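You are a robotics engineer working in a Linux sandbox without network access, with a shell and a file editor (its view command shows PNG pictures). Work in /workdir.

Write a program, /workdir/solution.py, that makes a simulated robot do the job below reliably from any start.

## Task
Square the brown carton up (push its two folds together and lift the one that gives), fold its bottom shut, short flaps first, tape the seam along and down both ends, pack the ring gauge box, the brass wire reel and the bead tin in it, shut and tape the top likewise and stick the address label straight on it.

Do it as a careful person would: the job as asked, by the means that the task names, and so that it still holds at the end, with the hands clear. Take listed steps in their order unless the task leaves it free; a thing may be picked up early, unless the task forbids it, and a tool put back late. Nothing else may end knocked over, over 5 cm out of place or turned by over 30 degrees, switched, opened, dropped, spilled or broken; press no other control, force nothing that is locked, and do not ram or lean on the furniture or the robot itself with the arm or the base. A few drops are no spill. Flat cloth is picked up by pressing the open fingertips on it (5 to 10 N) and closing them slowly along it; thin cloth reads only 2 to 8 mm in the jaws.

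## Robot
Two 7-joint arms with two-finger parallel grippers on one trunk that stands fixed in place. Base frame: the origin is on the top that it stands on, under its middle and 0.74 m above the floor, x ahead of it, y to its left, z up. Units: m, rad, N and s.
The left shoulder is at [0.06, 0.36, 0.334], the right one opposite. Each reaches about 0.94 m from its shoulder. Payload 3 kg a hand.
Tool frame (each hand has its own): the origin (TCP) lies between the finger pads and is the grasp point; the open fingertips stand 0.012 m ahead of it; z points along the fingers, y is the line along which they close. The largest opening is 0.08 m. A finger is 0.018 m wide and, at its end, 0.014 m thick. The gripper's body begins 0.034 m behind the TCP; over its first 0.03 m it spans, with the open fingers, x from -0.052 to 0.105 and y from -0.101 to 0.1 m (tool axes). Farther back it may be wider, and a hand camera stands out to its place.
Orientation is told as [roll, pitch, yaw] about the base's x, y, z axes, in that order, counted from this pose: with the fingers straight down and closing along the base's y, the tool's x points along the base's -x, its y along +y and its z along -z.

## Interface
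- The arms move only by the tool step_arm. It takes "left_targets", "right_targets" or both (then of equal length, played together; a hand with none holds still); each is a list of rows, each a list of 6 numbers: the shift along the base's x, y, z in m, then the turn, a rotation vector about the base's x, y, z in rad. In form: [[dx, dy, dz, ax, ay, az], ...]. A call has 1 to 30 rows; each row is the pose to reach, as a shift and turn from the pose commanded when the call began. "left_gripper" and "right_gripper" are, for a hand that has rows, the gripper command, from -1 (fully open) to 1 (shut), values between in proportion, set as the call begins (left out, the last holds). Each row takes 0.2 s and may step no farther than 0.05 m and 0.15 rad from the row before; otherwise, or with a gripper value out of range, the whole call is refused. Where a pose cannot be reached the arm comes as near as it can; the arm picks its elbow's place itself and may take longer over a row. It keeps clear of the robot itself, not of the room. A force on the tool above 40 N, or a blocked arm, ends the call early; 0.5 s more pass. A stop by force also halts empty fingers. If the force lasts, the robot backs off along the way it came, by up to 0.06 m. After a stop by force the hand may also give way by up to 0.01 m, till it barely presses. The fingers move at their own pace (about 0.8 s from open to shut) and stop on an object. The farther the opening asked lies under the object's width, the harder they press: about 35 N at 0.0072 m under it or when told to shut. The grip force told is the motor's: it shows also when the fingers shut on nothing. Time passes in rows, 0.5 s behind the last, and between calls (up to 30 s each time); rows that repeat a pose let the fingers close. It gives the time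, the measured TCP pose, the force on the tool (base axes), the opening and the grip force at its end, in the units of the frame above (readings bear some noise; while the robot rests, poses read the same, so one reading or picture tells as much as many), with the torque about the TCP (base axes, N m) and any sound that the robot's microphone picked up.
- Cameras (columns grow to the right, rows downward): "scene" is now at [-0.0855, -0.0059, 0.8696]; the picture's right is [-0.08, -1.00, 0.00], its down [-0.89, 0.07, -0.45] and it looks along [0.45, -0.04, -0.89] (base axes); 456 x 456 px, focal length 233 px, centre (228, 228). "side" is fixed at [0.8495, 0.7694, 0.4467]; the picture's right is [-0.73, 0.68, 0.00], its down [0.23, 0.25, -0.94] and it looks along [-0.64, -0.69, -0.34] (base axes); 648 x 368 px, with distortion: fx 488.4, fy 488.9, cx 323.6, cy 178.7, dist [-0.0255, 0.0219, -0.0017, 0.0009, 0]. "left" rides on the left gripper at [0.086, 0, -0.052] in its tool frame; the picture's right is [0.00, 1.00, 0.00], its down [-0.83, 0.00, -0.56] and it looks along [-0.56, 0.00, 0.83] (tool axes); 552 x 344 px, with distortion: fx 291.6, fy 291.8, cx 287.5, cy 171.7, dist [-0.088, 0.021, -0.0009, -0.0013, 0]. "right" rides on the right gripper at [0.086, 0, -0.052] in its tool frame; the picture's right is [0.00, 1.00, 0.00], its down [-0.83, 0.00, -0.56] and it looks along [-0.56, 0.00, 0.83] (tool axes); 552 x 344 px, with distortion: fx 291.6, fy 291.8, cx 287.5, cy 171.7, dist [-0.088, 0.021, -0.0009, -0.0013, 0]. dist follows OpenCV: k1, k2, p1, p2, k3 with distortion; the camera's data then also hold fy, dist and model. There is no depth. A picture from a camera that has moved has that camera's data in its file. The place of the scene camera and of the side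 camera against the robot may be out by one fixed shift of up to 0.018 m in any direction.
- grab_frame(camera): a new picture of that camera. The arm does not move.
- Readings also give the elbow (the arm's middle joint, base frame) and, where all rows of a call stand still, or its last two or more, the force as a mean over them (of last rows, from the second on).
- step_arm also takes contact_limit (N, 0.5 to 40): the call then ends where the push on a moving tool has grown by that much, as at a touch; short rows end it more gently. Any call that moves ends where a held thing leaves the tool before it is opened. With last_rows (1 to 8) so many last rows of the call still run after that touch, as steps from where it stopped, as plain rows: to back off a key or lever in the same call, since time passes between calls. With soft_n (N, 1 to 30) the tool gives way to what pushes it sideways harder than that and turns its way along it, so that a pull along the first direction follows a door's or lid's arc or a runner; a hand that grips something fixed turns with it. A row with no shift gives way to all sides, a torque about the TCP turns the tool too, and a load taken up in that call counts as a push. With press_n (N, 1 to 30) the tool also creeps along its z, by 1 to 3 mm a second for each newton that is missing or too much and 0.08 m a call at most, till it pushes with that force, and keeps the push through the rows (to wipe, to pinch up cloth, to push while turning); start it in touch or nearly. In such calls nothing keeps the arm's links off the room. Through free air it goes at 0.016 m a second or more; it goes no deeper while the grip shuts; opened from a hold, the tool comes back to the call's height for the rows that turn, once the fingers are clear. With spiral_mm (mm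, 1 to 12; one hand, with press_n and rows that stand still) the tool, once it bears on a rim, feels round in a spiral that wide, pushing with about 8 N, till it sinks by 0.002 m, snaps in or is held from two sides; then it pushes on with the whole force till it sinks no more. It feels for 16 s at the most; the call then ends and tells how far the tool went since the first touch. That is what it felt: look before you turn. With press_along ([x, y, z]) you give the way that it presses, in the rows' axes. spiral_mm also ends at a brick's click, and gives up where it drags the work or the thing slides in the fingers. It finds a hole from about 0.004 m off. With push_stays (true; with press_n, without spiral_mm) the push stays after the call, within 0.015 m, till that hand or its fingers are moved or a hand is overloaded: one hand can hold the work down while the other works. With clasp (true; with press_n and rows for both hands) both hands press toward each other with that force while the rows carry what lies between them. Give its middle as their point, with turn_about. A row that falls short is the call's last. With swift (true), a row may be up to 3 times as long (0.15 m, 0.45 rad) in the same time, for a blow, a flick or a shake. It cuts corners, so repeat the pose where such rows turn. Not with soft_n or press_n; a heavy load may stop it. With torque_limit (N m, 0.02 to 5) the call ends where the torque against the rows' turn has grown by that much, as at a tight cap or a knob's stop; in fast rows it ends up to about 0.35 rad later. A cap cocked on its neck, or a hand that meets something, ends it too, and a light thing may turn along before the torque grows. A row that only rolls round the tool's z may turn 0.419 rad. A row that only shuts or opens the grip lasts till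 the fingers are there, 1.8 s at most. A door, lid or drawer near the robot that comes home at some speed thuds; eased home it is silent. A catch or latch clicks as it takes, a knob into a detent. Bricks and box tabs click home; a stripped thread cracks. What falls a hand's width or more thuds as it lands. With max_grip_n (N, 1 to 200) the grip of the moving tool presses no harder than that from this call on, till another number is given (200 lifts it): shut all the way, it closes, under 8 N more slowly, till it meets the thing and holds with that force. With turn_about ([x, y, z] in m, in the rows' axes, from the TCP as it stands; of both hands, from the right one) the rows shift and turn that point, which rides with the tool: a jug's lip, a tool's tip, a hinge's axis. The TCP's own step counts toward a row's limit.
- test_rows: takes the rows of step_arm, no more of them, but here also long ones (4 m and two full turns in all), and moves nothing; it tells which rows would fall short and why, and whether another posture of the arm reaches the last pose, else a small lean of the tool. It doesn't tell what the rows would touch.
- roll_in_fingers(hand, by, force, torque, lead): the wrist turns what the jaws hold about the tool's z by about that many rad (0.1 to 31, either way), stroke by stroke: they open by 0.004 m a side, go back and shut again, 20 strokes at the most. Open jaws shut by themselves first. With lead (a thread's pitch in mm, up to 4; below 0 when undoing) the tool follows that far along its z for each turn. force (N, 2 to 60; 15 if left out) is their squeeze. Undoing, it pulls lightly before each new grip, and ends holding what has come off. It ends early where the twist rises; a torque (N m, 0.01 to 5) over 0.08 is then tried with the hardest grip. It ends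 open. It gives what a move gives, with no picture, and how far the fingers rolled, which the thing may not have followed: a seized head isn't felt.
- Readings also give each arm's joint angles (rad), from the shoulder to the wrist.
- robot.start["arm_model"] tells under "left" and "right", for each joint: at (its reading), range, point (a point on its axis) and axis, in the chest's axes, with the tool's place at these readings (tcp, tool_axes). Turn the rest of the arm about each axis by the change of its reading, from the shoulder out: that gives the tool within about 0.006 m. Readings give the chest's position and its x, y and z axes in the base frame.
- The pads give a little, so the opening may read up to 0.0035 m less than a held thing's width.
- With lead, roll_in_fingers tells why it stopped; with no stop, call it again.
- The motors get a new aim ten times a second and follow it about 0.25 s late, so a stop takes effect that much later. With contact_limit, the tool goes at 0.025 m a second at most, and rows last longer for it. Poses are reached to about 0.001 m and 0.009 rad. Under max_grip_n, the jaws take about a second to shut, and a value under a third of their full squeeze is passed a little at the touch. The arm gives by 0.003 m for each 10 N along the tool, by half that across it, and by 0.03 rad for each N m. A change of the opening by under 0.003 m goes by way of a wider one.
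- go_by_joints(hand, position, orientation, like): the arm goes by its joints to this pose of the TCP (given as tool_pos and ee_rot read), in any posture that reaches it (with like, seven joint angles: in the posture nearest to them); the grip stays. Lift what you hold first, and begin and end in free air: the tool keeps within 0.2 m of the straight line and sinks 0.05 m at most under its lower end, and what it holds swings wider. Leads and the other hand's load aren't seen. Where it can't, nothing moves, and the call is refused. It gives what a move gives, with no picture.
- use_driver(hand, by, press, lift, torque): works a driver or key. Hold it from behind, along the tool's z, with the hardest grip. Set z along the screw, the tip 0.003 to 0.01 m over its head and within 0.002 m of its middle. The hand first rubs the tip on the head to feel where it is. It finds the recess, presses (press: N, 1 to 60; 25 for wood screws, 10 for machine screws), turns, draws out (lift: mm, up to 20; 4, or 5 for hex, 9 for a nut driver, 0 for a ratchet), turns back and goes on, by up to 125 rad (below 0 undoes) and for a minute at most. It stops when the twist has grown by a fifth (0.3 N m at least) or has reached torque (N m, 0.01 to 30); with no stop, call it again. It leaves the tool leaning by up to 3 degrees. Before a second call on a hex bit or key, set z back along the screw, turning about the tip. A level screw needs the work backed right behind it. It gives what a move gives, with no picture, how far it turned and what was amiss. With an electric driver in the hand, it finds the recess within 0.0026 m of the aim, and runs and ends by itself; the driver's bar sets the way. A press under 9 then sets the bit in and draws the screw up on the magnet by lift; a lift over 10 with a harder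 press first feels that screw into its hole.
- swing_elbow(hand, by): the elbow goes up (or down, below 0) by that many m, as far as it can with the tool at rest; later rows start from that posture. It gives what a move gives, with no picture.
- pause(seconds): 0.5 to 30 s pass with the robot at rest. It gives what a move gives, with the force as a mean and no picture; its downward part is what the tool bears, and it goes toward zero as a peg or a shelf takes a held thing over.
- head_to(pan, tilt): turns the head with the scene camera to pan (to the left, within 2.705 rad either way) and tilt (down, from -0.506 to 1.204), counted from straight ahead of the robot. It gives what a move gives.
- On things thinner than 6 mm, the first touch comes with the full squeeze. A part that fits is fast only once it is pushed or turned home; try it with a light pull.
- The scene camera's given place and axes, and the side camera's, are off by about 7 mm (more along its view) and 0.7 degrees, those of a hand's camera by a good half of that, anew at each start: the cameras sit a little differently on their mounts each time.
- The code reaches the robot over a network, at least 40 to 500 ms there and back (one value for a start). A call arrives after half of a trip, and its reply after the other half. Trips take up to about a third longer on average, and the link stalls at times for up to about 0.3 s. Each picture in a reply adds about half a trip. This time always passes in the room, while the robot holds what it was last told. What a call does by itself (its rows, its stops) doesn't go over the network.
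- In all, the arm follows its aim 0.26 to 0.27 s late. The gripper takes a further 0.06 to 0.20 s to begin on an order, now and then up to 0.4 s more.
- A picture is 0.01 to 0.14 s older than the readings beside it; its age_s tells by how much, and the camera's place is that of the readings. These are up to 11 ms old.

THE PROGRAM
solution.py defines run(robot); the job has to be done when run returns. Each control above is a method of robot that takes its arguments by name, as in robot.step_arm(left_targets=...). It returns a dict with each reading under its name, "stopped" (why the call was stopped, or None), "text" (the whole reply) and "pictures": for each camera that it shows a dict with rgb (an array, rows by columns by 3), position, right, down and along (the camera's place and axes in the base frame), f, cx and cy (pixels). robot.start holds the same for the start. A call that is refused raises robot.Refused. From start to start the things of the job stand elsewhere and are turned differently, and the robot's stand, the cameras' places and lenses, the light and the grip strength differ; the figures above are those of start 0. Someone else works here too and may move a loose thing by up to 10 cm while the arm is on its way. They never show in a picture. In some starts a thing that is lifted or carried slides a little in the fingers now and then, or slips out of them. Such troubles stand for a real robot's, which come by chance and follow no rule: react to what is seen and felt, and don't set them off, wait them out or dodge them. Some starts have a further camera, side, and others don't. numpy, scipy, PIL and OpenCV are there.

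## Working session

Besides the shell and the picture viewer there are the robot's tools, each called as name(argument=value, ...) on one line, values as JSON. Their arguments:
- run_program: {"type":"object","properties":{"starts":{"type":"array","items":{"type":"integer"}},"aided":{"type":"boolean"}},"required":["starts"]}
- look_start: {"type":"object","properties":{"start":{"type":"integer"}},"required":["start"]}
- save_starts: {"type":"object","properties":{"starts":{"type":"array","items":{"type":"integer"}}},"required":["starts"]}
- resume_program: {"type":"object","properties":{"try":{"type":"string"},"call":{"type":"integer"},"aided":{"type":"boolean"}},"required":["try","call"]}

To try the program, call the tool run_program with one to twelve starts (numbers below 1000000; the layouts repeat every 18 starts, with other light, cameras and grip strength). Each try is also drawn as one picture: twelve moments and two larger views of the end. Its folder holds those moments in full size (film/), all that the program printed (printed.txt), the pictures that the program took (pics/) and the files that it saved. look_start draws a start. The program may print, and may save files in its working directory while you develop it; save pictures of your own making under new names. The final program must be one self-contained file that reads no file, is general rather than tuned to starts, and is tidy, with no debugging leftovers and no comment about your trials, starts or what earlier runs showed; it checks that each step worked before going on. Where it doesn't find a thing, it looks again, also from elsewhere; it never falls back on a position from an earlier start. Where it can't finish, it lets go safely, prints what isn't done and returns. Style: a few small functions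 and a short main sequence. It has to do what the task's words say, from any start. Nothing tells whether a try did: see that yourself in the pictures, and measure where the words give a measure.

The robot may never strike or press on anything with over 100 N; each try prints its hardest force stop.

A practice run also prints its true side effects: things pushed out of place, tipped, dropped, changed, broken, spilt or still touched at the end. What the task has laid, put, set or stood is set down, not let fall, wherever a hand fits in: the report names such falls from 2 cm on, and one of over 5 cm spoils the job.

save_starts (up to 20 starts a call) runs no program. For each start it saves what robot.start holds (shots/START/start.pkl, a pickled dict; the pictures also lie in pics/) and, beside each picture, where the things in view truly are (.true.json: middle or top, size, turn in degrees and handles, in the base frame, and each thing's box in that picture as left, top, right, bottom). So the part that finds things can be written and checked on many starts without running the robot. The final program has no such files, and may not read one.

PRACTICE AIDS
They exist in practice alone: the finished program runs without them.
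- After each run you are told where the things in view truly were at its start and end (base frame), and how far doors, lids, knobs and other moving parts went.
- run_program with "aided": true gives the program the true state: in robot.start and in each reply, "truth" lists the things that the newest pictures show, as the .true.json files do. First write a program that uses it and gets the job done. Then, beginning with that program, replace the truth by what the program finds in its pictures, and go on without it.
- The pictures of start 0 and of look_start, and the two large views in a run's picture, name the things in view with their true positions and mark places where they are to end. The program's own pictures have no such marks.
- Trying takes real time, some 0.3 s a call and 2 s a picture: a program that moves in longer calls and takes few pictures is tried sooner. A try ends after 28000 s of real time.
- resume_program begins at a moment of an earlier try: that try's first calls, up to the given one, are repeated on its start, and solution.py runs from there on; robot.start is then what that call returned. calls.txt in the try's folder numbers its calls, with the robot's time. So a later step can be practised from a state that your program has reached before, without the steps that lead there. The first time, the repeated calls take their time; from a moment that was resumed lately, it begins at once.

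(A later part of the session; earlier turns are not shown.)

run_program(starts=[79,83,85,67,56,90], aided=true)

```text
start 79: the program ran to its end; ended at 885 s after 325 calls; force stops 0; side effects: none; picture: runs/048_start79/film.png
truly, at the start (base frame, m): ring gauge box middle [0.279, -0.278, 0.019], turned -148.0 degrees; brown carton inside top [0.299, 0.135, 0.079], turned 90.0 degrees; brass wire reel middle [0.27, -0.184, 0.017], turned -148.0 degrees; bead tin middle [0.197, -0.229, 0.018], turned -148.0 degrees; address label middle [0.08, -0.13, 0.075], turned 90.0 degrees; brown carton front bottom flap middle [0.343, 0.135, 0.002], turned to 0.0 degrees (shut 90.0, open 0.0); brown carton left bottom flap middle [0.339, 0.105, 0.008], turned to 0.0 degrees (shut 90.0, open 0.0); brown carton back bottom flap middle [0.343, 0.285, 0.011], turned to 0.0 degrees (shut 90.0, open 0.0)
truly, at the end (base frame, m): brown carton middle [0.217, 0.154, 0.052], turned 79.0 degrees; address label middle [0.258, 0.131, 0.105], turned -11.0 degrees; brown carton right top flap middle [0.308, 0.209, 0.099], turned to 89.9 degrees (shut 90.0, open 0.0); brown carton right wall middle [0.314, 0.247, 0.052], turned to 87.6 degrees (shut 90.0, open 0.0); brown carton back top flap middle [0.331, 0.137, 0.103], turned to 89.9 degrees (shut 90.0, open 0.0); brown carton back wall middle [0.369, 0.13, 0.052], turned to 92.4 degrees (shut 90.0, open 0.0); brown carton front top flap middle [0.255, 0.146, 0.103], turned to 90.2 degrees (shut 90.0, open 0.0); picking tray middle [0.255, -0.24, 0.006], turned -148.0 degrees; brown carton left top flap middle [0.278, 0.075, 0.099], turned to 89.9 degrees (shut 90.0, open 0.0); brown carton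 back bottom flap middle [0.331, 0.137, 0.002], turned to 90.0 degrees (shut 90.0, open 0.0)
truly, parts that move: brown carton front bottom flap turns from 90 (shut) to 0 (open) degrees: 0 at the start, -3 to 90.3 on the way, 90 at the end; brown carton left bottom flap turns from 90 (shut) to 0 (open) degrees: 0 at the start, 0 to 93.5 on the way, 89.7 at the end; brown carton back bottom flap turns from 90 (shut) to 0 (open) degrees: 0 at the start, -0.6 to 90.3 on the way, 90 at the end; brown carton right bottom flap turns from 90 (shut) to 0 (open) degrees: -0 at the start, -0 to 95.1 on the way, 89.7 at the end; brown carton back wall turns from 90 (shut) to 0 (open) degrees: 178 at the start, 45 to 178 on the way, 92.4 at the end; brown carton right wall turns from 90 (shut) to 0 (open) degrees: 2 at the start, 2 to 135 on the way, 87.6 at the end; brown carton back top flap turns from 90 (shut) to 0 (open) degrees: 0 at the start, -129.6 to 90.3 on the way, 89.9 at the end; brown carton left wall turns from 90 (shut) to 0 (open) degrees: 2 at the start, 2 to 135 on the way, 87.6 at the end
survey@0 square_up@5 shut_bottom@41 turn_over@118 pack@151 shut_top@213 stick_label@291 == end at call 323
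   [325] final backb=90 backt=90 backW=92 frontt=90 leftt=90 rightb=90 rightt=90 rightW=88 box[0.31,0.135,0.019]/-13/0 tin[0.335,0.131,0.048]/16/0 reel[0.286,0.141,0.047]/-41/0 label[0.258,0.131,0.105]/-11/0 tin/16 ([0.217, 0.154, 0.052], 79.0, 90) ([0.292, 0.139, 0.008], 79.0)

start 83: the program ran to its end; ended at 849 s after 325 calls; force stops 0; side effects: none; picture: runs/048_start83/film.png
truly, at the start (base frame, m): ring gauge box middle [0.204, -0.205, 0.019], turned 148.0 degrees; brown carton inside top [0.195, 0.136, 0.079], turned 60.0 degrees; brass wire reel middle [0.285, -0.156, 0.017], turned 148.0 degrees; bead tin middle [0.212, -0.11, 0.018], turned 148.0 degrees; address label middle [0.04, -0.133, 0.075], turned 83.0 degrees; brown carton back bottom flap middle [0.309, 0.242, 0.011], turned to 0.0 degrees (shut 90.0, open 0.0); brown carton back wall middle [0.232, 0.287, 0.011], turned to 178.0 degrees (shut 90.0, open 0.0); picking tray middle [0.228, -0.167, 0.006], turned 148.0 degrees; brown carton front bottom flap middle [0.233, 0.113, 0.002], turned to 0.0 degrees (shut 90.0, open 0.0); brown carton left bottom flap middle [0.214, 0.089, 0.008], turned to 0.0 degrees (shut 90.0, open 0.0); brown carton back top flap middle [0.156, 0.332, 0.011], turned to 0.0 degrees (shut 90.0, open 0.0)
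truly, at the end (base frame, m): brown carton middle [0.213, 0.153, 0.052], turned 79.0 degrees; address label middle [0.253, 0.136, 0.105], turned -12.0 degrees; brown carton right top flap middle [0.304, 0.208, 0.099], turned to 90.0 degrees (shut 90.0, open 0.0); brown carton right wall middle [0.31, 0.246, 0.052], turned to 87.5 degrees (shut 90.0, open 0.0); brown carton back top flap middle [0.327, 0.136, 0.103], turned to 89.9 degrees (shut 90.0, open 0.0); brown carton back wall middle [0.365, 0.129, 0.052], turned to 92.5 degrees (shut 90.0, open 0.0); brown carton front top flap middle [0.25, 0.145, 0.103], turned to 90.3 degrees (shut 90.0, open 0.0); brown carton left top flap middle [0.274, 0.074, 0.099], turned to 89.9 degrees (shut 90.0, open 0.0)
truly, parts that move: brown carton back bottom flap turns from 90 (shut) to 0 (open) degrees: 0 at the start, -1.5 to 90.3 on the way, 90 at the end; brown carton back wall turns from 90 (shut) to 0 (open) degrees: 178 at the start, 45 to 178 on the way, 92.5 at the end; brown carton front bottom flap turns from 90 (shut) to 0 (open) degrees: 0 at the start, -1.8 to 90.3 on the way, 90 at the end; brown carton left bottom flap turns from 90 (shut) to 0 (open) degrees: 0 at the start, 0 to 93.2 on the way, 89.7 at the end; brown carton back top flap turns from 90 (shut) to 0 (open) degrees: 0 at the start, -131.3 to 90.3 on the way, 89.9 at the end; brown carton left wall turns from 90 (shut) to 0 (open) degrees: 2 at the start, 2 to 135 on the way, 87.5 at the end; brown carton front top flap turns from 90 (shut) to 0 (open) degrees: 0 at the start, -2.5 to 90.3 on the way, 90.3 at the end; brown carton left top flap turns from 90 (shut) to 0 (open) degrees: 0 at the start, 0 to 91.1 on the way, 89.9 at the end
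survey@0 square_up@5 shut_bottom@42 turn_over@118 pack@151 shut_top@213 stick_label@291 == end at call 323
   [325] final backb=90 backt=90 backW=92 frontt=90 leftt=90 rightt=90 rightW=88 box[0.301,0.133,0.019]/-12/0 tin[0.336,0.128,0.048]/-73/0 reel[0.281,0.137,0.047]/-102/0 label[0.253,0.136,0.105]/-12/0 tin/-73 ([0.213, 0.153, 0.052], 79.0, 90) None

start 85: the program ran to its end; ended at 917 s after 342 calls; force stops 0; side effects: none; picture: runs/048_start85/film.png
truly, at the start (base frame, m): brown carton middle [0.153, 0.143, 0.002], turned 96.0 degrees; ring gauge box middle [0.213, -0.097, 0.019], turned -18.0 degrees; brown carton inside top [0.197, 0.148, 0.079], turned 96.0 degrees; brass wire reel middle [0.147, -0.165, 0.017], turned -18.0 degrees; bead tin middle [0.228, -0.192, 0.018], turned -18.0 degrees; address label middle [0.008, -0.171, 0.075], turned 67.0 degrees
truly, at the end (base frame, m): brown carton middle [0.16, 0.154, 0.053], turned 78.0 degrees; address label middle [0.008, -0.171, 0.075], turned 67.0 degrees; brown carton right top flap middle [0.25, 0.206, 0.099], turned to 89.9 degrees (shut 90.0, open 0.0); brown carton right wall middle [0.258, 0.243, 0.053], turned to 89.7 degrees (shut 90.0, open 0.0); brown carton back top flap middle [0.274, 0.131, 0.103], turned to 90.1 degrees (shut 90.0, open 0.0); brown carton back wall middle [0.311, 0.123, 0.052], turned to 90.3 degrees (shut 90.0, open 0.0); brown carton front top flap middle [0.198, 0.146, 0.103], turned to 90.2 degrees (shut 90.0, open 0.0); brown carton left top flap middle [0.222, 0.072, 0.099], turned to 89.9 degrees (shut 90.0, open 0.0)
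truly, parts that move: brown carton back bottom flap turns from 90 (shut) to 0 (open) degrees: 0 at the start, 0 to 90.3 on the way, 89.9 at the end; brown carton front bottom flap turns from 90 (shut) to 0 (open) degrees: 0 at the start, -3.1 to 90.3 on the way, 89.9 at the end; brown carton left bottom flap turns from 90 (shut) to 0 (open) degrees: 0 at the start, 0 to 95.1 on the way, 89.7 at the end; brown carton back wall turns from 90 (shut) to 0 (open) degrees: 178 at the start, 45 to 178 on the way, 90.3 at the end; brown carton left wall turns from 90 (shut) to 0 (open) degrees: 2 at the start, 2 to 135 on the way, 89.7 at the end; brown carton left top flap turns from 90 (shut) to 0 (open) degrees: 0 at the start, -0.6 to 93.3 on the way, 89.9 at the end; brown carton front top flap turns from 90 (shut) to 0 (open) degrees: 0 at the start, -2.5 to 90.3 on the way, 90.2 at the end; brown carton back top flap turns from 90 (shut) to 0 (open) degrees: 0 at the start, -127.9 to 90.3 on the way, 90.1 at the end
survey@0 square_up@5 shut_bottom@41 turn_over@117 pack@151 shut_top@213 stick_label@291 !! [297] stick_label: the right hand fell short
!! [309] stick_label: the right hand fell short
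!! [321] stick_label: the right hand fell short
!! [334] stick_label: the right hand fell short
FAILED at call 340: Trouble('gave up') require:33 <- run:86
   [342] final backb=90 backt=90 backW=90 frontt=90 leftt=90 rightt=90 rightW=90 box[0.251,0.131,0.019]/167/0 tin[0.273,0.123,0.048]/104/0 reel[0.218,0.139,0.047]/88/0 tin/104 ([0.16, 0.154, 0.053], 78.0, 90) ([0.235, 0.138, 0.008], 78.0)

start 67: the program ran to its end; ended at 934 s after 342 calls; force stops 0; side effects: none; picture: runs/048_start67/film.png
truly, at the start (base frame, m): brown carton middle [0.153, 0.143, 0.002], turned 96.0 degrees; ring gauge box middle [0.213, -0.097, 0.019], turned -18.0 degrees; brown carton inside top [0.197, 0.148, 0.079], turned 96.0 degrees; brass wire reel middle [0.147, -0.165, 0.017], turned -18.0 degrees; bead tin middle [0.228, -0.192, 0.018], turned -18.0 degrees; address label middle [0.008, -0.171, 0.075], turned 67.0 degrees
truly, at the end (base frame, m): brown carton middle [0.166, 0.148, 0.052], turned 82.0 degrees; address label middle [0.008, -0.171, 0.075], turned 67.0 degrees; brown carton right top flap middle [0.254, 0.208, 0.099], turned to 90.0 degrees (shut 90.0, open 0.0); brown carton right wall middle [0.258, 0.246, 0.052], turned to 87.5 degrees (shut 90.0, open 0.0); brown carton back top flap middle [0.281, 0.137, 0.103], turned to 90.1 degrees (shut 90.0, open 0.0); brown carton back wall middle [0.319, 0.132, 0.052], turned to 92.5 degrees (shut 90.0, open 0.0); brown carton front top flap middle [0.204, 0.142, 0.103], turned to 90.3 degrees (shut 90.0, open 0.0); brown carton left top flap middle [0.231, 0.072, 0.099], turned to 90.0 degrees (shut 90.0, open 0.0)
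truly, parts that move: brown carton back bottom flap turns from 90 (shut) to 0 (open) degrees: 0 at the start, -0.9 to 90.3 on the way, 90 at the end; brown carton front bottom flap turns from 90 (shut) to 0 (open) degrees: 0 at the start, -1.1 to 90.3 on the way, 90 at the end; brown carton left bottom flap turns from 90 (shut) to 0 (open) degrees: 0 at the start, 0 to 95.3 on the way, 89.7 at the end; brown carton back wall turns from 90 (shut) to 0 (open) degrees: 178 at the start, 45 to 178 on the way, 92.5 at the end; brown carton left wall turns from 90 (shut) to 0 (open) degrees: 2 at the start, 2 to 135 on the way, 87.5 at the end; brown carton left top flap turns from 90 (shut) to 0 (open) degrees: 0 at the start, -1.1 to 91.4 on the way, 90 at the end; brown carton front top flap turns from 90 (shut) to 0 (open) degrees: 0 at the start, -1.4 to 90.3 on the way, 90.3 at the end; brown carton back top flap turns from 90 (shut) to 0 (open) degrees: 0 at the start, -124.4 to 90.3 on the way, 90.1 at the end
survey@0 square_up@5 shut_bottom@41 turn_over@117 pack@151 shut_top@213 stick_label@291 !! [297] stick_label: the right hand fell short
!! [309] stick_label: the right hand fell short
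!! [321] stick_label: the right hand fell short
!! [334] stick_label: the right hand fell short
FAILED at call 340: Trouble('gave up') require:33 <- run:86
   [342] final backb=90 backt=90 backW=92 frontt=90 leftt=90 rightt=90 rightW=88 box[0.261,0.132,0.019]/171/0 tin[0.285,0.13,0.048]/108/0 reel[0.229,0.139,0.047]/93/0 tin/108 ([0.166, 0.148, 0.052], 82.0, 90) ([0.242, 0.137, 0.008], 82.0)

start 56: the program ran to its end; ended at 806 s after 323 calls; force stops 0; side effects: none; picture: runs/048_start56/film.png
truly, at the start (base frame, m): brown carton middle [0.254, 0.135, 0.002], turned 90.0 degrees; ring gauge box middle [0.299, -0.213, 0.019], turned -76.0 degrees; brown carton inside top [0.299, 0.135, 0.079], turned 90.0 degrees; brass wire reel middle [0.206, -0.193, 0.017], turned -76.0 degrees; bead tin middle [0.227, -0.276, 0.018], turned -76.0 degrees; address label middle [0.08, -0.13, 0.075], turned 90.0 degrees; brown carton front bottom flap middle [0.343, 0.135, 0.002], turned to 0.0 degrees (shut 90.0, open 0.0); brown carton left bottom flap middle [0.339, 0.105, 0.008], turned to 0.0 degrees (shut 90.0, open 0.0); brown carton back bottom flap middle [0.343, 0.285, 0.011], turned to 0.0 degrees (shut 90.0, open 0.0)
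truly, at the end (base frame, m): brown carton middle [0.215, 0.155, 0.052], turned 78.0 degrees; address label middle [0.256, 0.132, 0.105], turned -11.0 degrees; brown carton right top flap middle [0.306, 0.208, 0.099], turned to 89.9 degrees (shut 90.0, open 0.0); brown carton right wall middle [0.313, 0.246, 0.052], turned to 88.3 degrees (shut 90.0, open 0.0); brown carton back top flap middle [0.329, 0.135, 0.103], turned to 90.0 degrees (shut 90.0, open 0.0); brown carton back wall middle [0.366, 0.128, 0.052], turned to 91.7 degrees (shut 90.0, open 0.0); brown carton front top flap middle [0.253, 0.147, 0.103], turned to 90.2 degrees (shut 90.0, open 0.0); brown carton left top flap middle [0.276, 0.074, 0.099], turned to 89.9 degrees (shut 90.0, open 0.0); picking tray middle [0.255, -0.224, 0.006], turned -76.0 degrees
truly, parts that move: brown carton front bottom flap turns from 90 (shut) to 0 (open) degrees: 0 at the start, -1.5 to 90.3 on the way, 90 at the end; brown carton left bottom flap turns from 90 (shut) to 0 (open) degrees: 0 at the start, 0 to 94.2 on the way, 89.7 at the end; brown carton back bottom flap turns from 90 (shut) to 0 (open) degrees: 0 at the start, 0 to 90.3 on the way, 90 at the end; brown carton back wall turns from 90 (shut) to 0 (open) degrees: 178 at the start, 45 to 178 on the way, 91.7 at the end; brown carton back top flap turns from 90 (shut) to 0 (open) degrees: 0 at the start, -129.6 to 90.3 on the way, 90 at the end; brown carton left wall turns from 90 (shut) to 0 (open) degrees: 2 at the start, 2 to 135 on the way, 88.3 at the end; brown carton front top flap turns from 90 (shut) to 0 (open) degrees: 0 at the start, -2.3 to 90.3 on the way, 90.2 at the end; brown carton left top flap turns from 90 (shut) to 0 (open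) degrees: 0 at the start, 0 to 91.8 on the way, 89.9 at the end
survey@0 square_up@5 shut_bottom@41 turn_over@117 pack@150 shut_top@211 stick_label@289 == end at call 321
   [323] final backb=90 backt=90 backW=92 frontt=90 leftt=90 rightt=90 rightW=88 box[0.301,0.136,0.019]/-14/0 tin[0.328,0.13,0.048]/30/0 reel[0.272,0.14,0.047]/62/0 label[0.256,0.132,0.105]/-11/0 tin/30 ([0.215, 0.155, 0.052], 78.0, 90) ([0.29, 0.139, 0.008], 78.0)

start 90: the program ran to its end; ended at 835 s after 324 calls; force stops 0; side effects: none; picture: runs/048_start90/film.png
truly, at the start (base frame, m): ring gauge box middle [0.359, -0.137, 0.019], turned -79.0 degrees; brown carton inside top [0.299, 0.135, 0.079], turned 90.0 degrees; brass wire reel middle [0.268, -0.113, 0.017], turned -79.0 degrees; bead tin middle [0.284, -0.197, 0.018], turned -79.0 degrees; address label middle [0.08, -0.13, 0.075], turned 90.0 degrees; brown carton back bottom flap middle [0.343, 0.285, 0.011], turned to 0.0 degrees (shut 90.0, open 0.0); brown carton right bottom flap middle [0.339, 0.315, 0.004], turned to -0.0 degrees (shut 90.0, open 0.0); brown carton front bottom flap middle [0.343, 0.135, 0.002], turned to 0.0 degrees (shut 90.0, open 0.0); brown carton left bottom flap middle [0.339, 0.105, 0.008], turned to 0.0 degrees (shut 90.0, open 0.0); brown carton back wall middle [0.254, 0.285, 0.011], turned to 178.0 degrees (shut 90.0, open 0.0); brown carton right wall middle [0.254, 0.315, 0.004], turned to 2.0 degrees (shut 90.0, open 0.0); brown carton left wall middle [0.254, 0.105, 0.008], turned to 2.0 degrees (shut 90.0, open 0.0)
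truly, at the end (base frame, m): brown carton middle [0.215, 0.148, 0.052], turned 79.0 degrees; address label middle [0.255, 0.123, 0.105], turned -11.0 degrees; brown carton right top flap middle [0.305, 0.205, 0.099], turned to 89.9 degrees (shut 90.0, open 0.0); brown carton right wall middle [0.31, 0.243, 0.052], turned to 87.5 degrees (shut 90.0, open 0.0); brown carton back top flap middle [0.329, 0.134, 0.103], turned to 89.9 degrees (shut 90.0, open 0.0); brown carton back wall middle [0.367, 0.127, 0.052], turned to 92.5 degrees (shut 90.0, open 0.0); brown carton front top flap middle [0.252, 0.141, 0.103], turned to 90.3 degrees (shut 90.0, open 0.0); brown carton left top flap middle [0.277, 0.07, 0.099], turned to 89.9 degrees (shut 90.0, open 0.0); picking tray middle [0.315, -0.146, 0.006], turned -79.0 degrees; brown carton back bottom flap middle [0.329, 0.134, 0.002], turned to 90.0 degrees (shut 90.0, open 0.0)
truly, parts that move: brown carton back bottom flap turns from 90 (shut) to 0 (open) degrees: 0 at the start, -1.5 to 90.3 on the way, 90 at the end; brown carton right bottom flap turns from 90 (shut) to 0 (open) degrees: -0 at the start, -0 to 92.6 on the way, 89.7 at the end; brown carton front bottom flap turns from 90 (shut) to 0 (open) degrees: 0 at the start, -2.8 to 90.3 on the way, 90 at the end; brown carton left bottom flap turns from 90 (shut) to 0 (open) degrees: 0 at the start, 0 to 94.1 on the way, 89.7 at the end; brown carton back wall turns from 90 (shut) to 0 (open) degrees: 178 at the start, 45 to 178 on the way, 92.5 at the end; brown carton right wall turns from 90 (shut) to 0 (open) degrees: 2 at the start, 2 to 135 on the way, 87.5 at the end; brown carton left wall turns from 90 (shut) to 0 (open) degrees: 2 at the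 start, 2 to 135 on the way, 87.5 at the end; brown carton back top flap turns from 90 (shut) to 0 (open) degrees: 0 at the start, -130.7 to 90.3 on the way, 89.9 at the end
survey@0 square_up@5 shut_bottom@41 turn_over@118 pack@151 shut_top@212 stick_label@290 == end at call 322
   [324] final backb=90 backt=90 backW=92 frontt=90 leftt=90 rightb=90 rightt=90 rightW=88 box[0.308,0.129,0.019]/-11/0 tin[0.335,0.125,0.048]/31/0 reel[0.282,0.135,0.047]/30/0 label[0.255,0.123,0.105]/-11/0 tin/31 ([0.215, 0.148, 0.052], 79.0, 90) ([0.29, 0.134, 0.008], 79.0)
```

```bash
cd /workdir; ls; ls runs | tail -20; wc -l src/*
```

```text
dev
pics
runs
shots
solution.py
src
start0
045_start74
045_start78
045_start79
045_start83
045_start85
046_start67
046_start71
046_start73
046_start74
046_start78
046_start79
046_start83
046_start85
047_start3
048_start56
048_start67
048_start79
048_start83
048_start85
048_start90
  238 src/10_core.py
  124 src/20_sight.py
  187 src/25_things.py
   94 src/30_square.py
  184 src/40_shut.py
   66 src/50_turn.py
  105 src/60_pack.py
   43 src/70_label.py
   44 src/90_main.py
 1085 total
```

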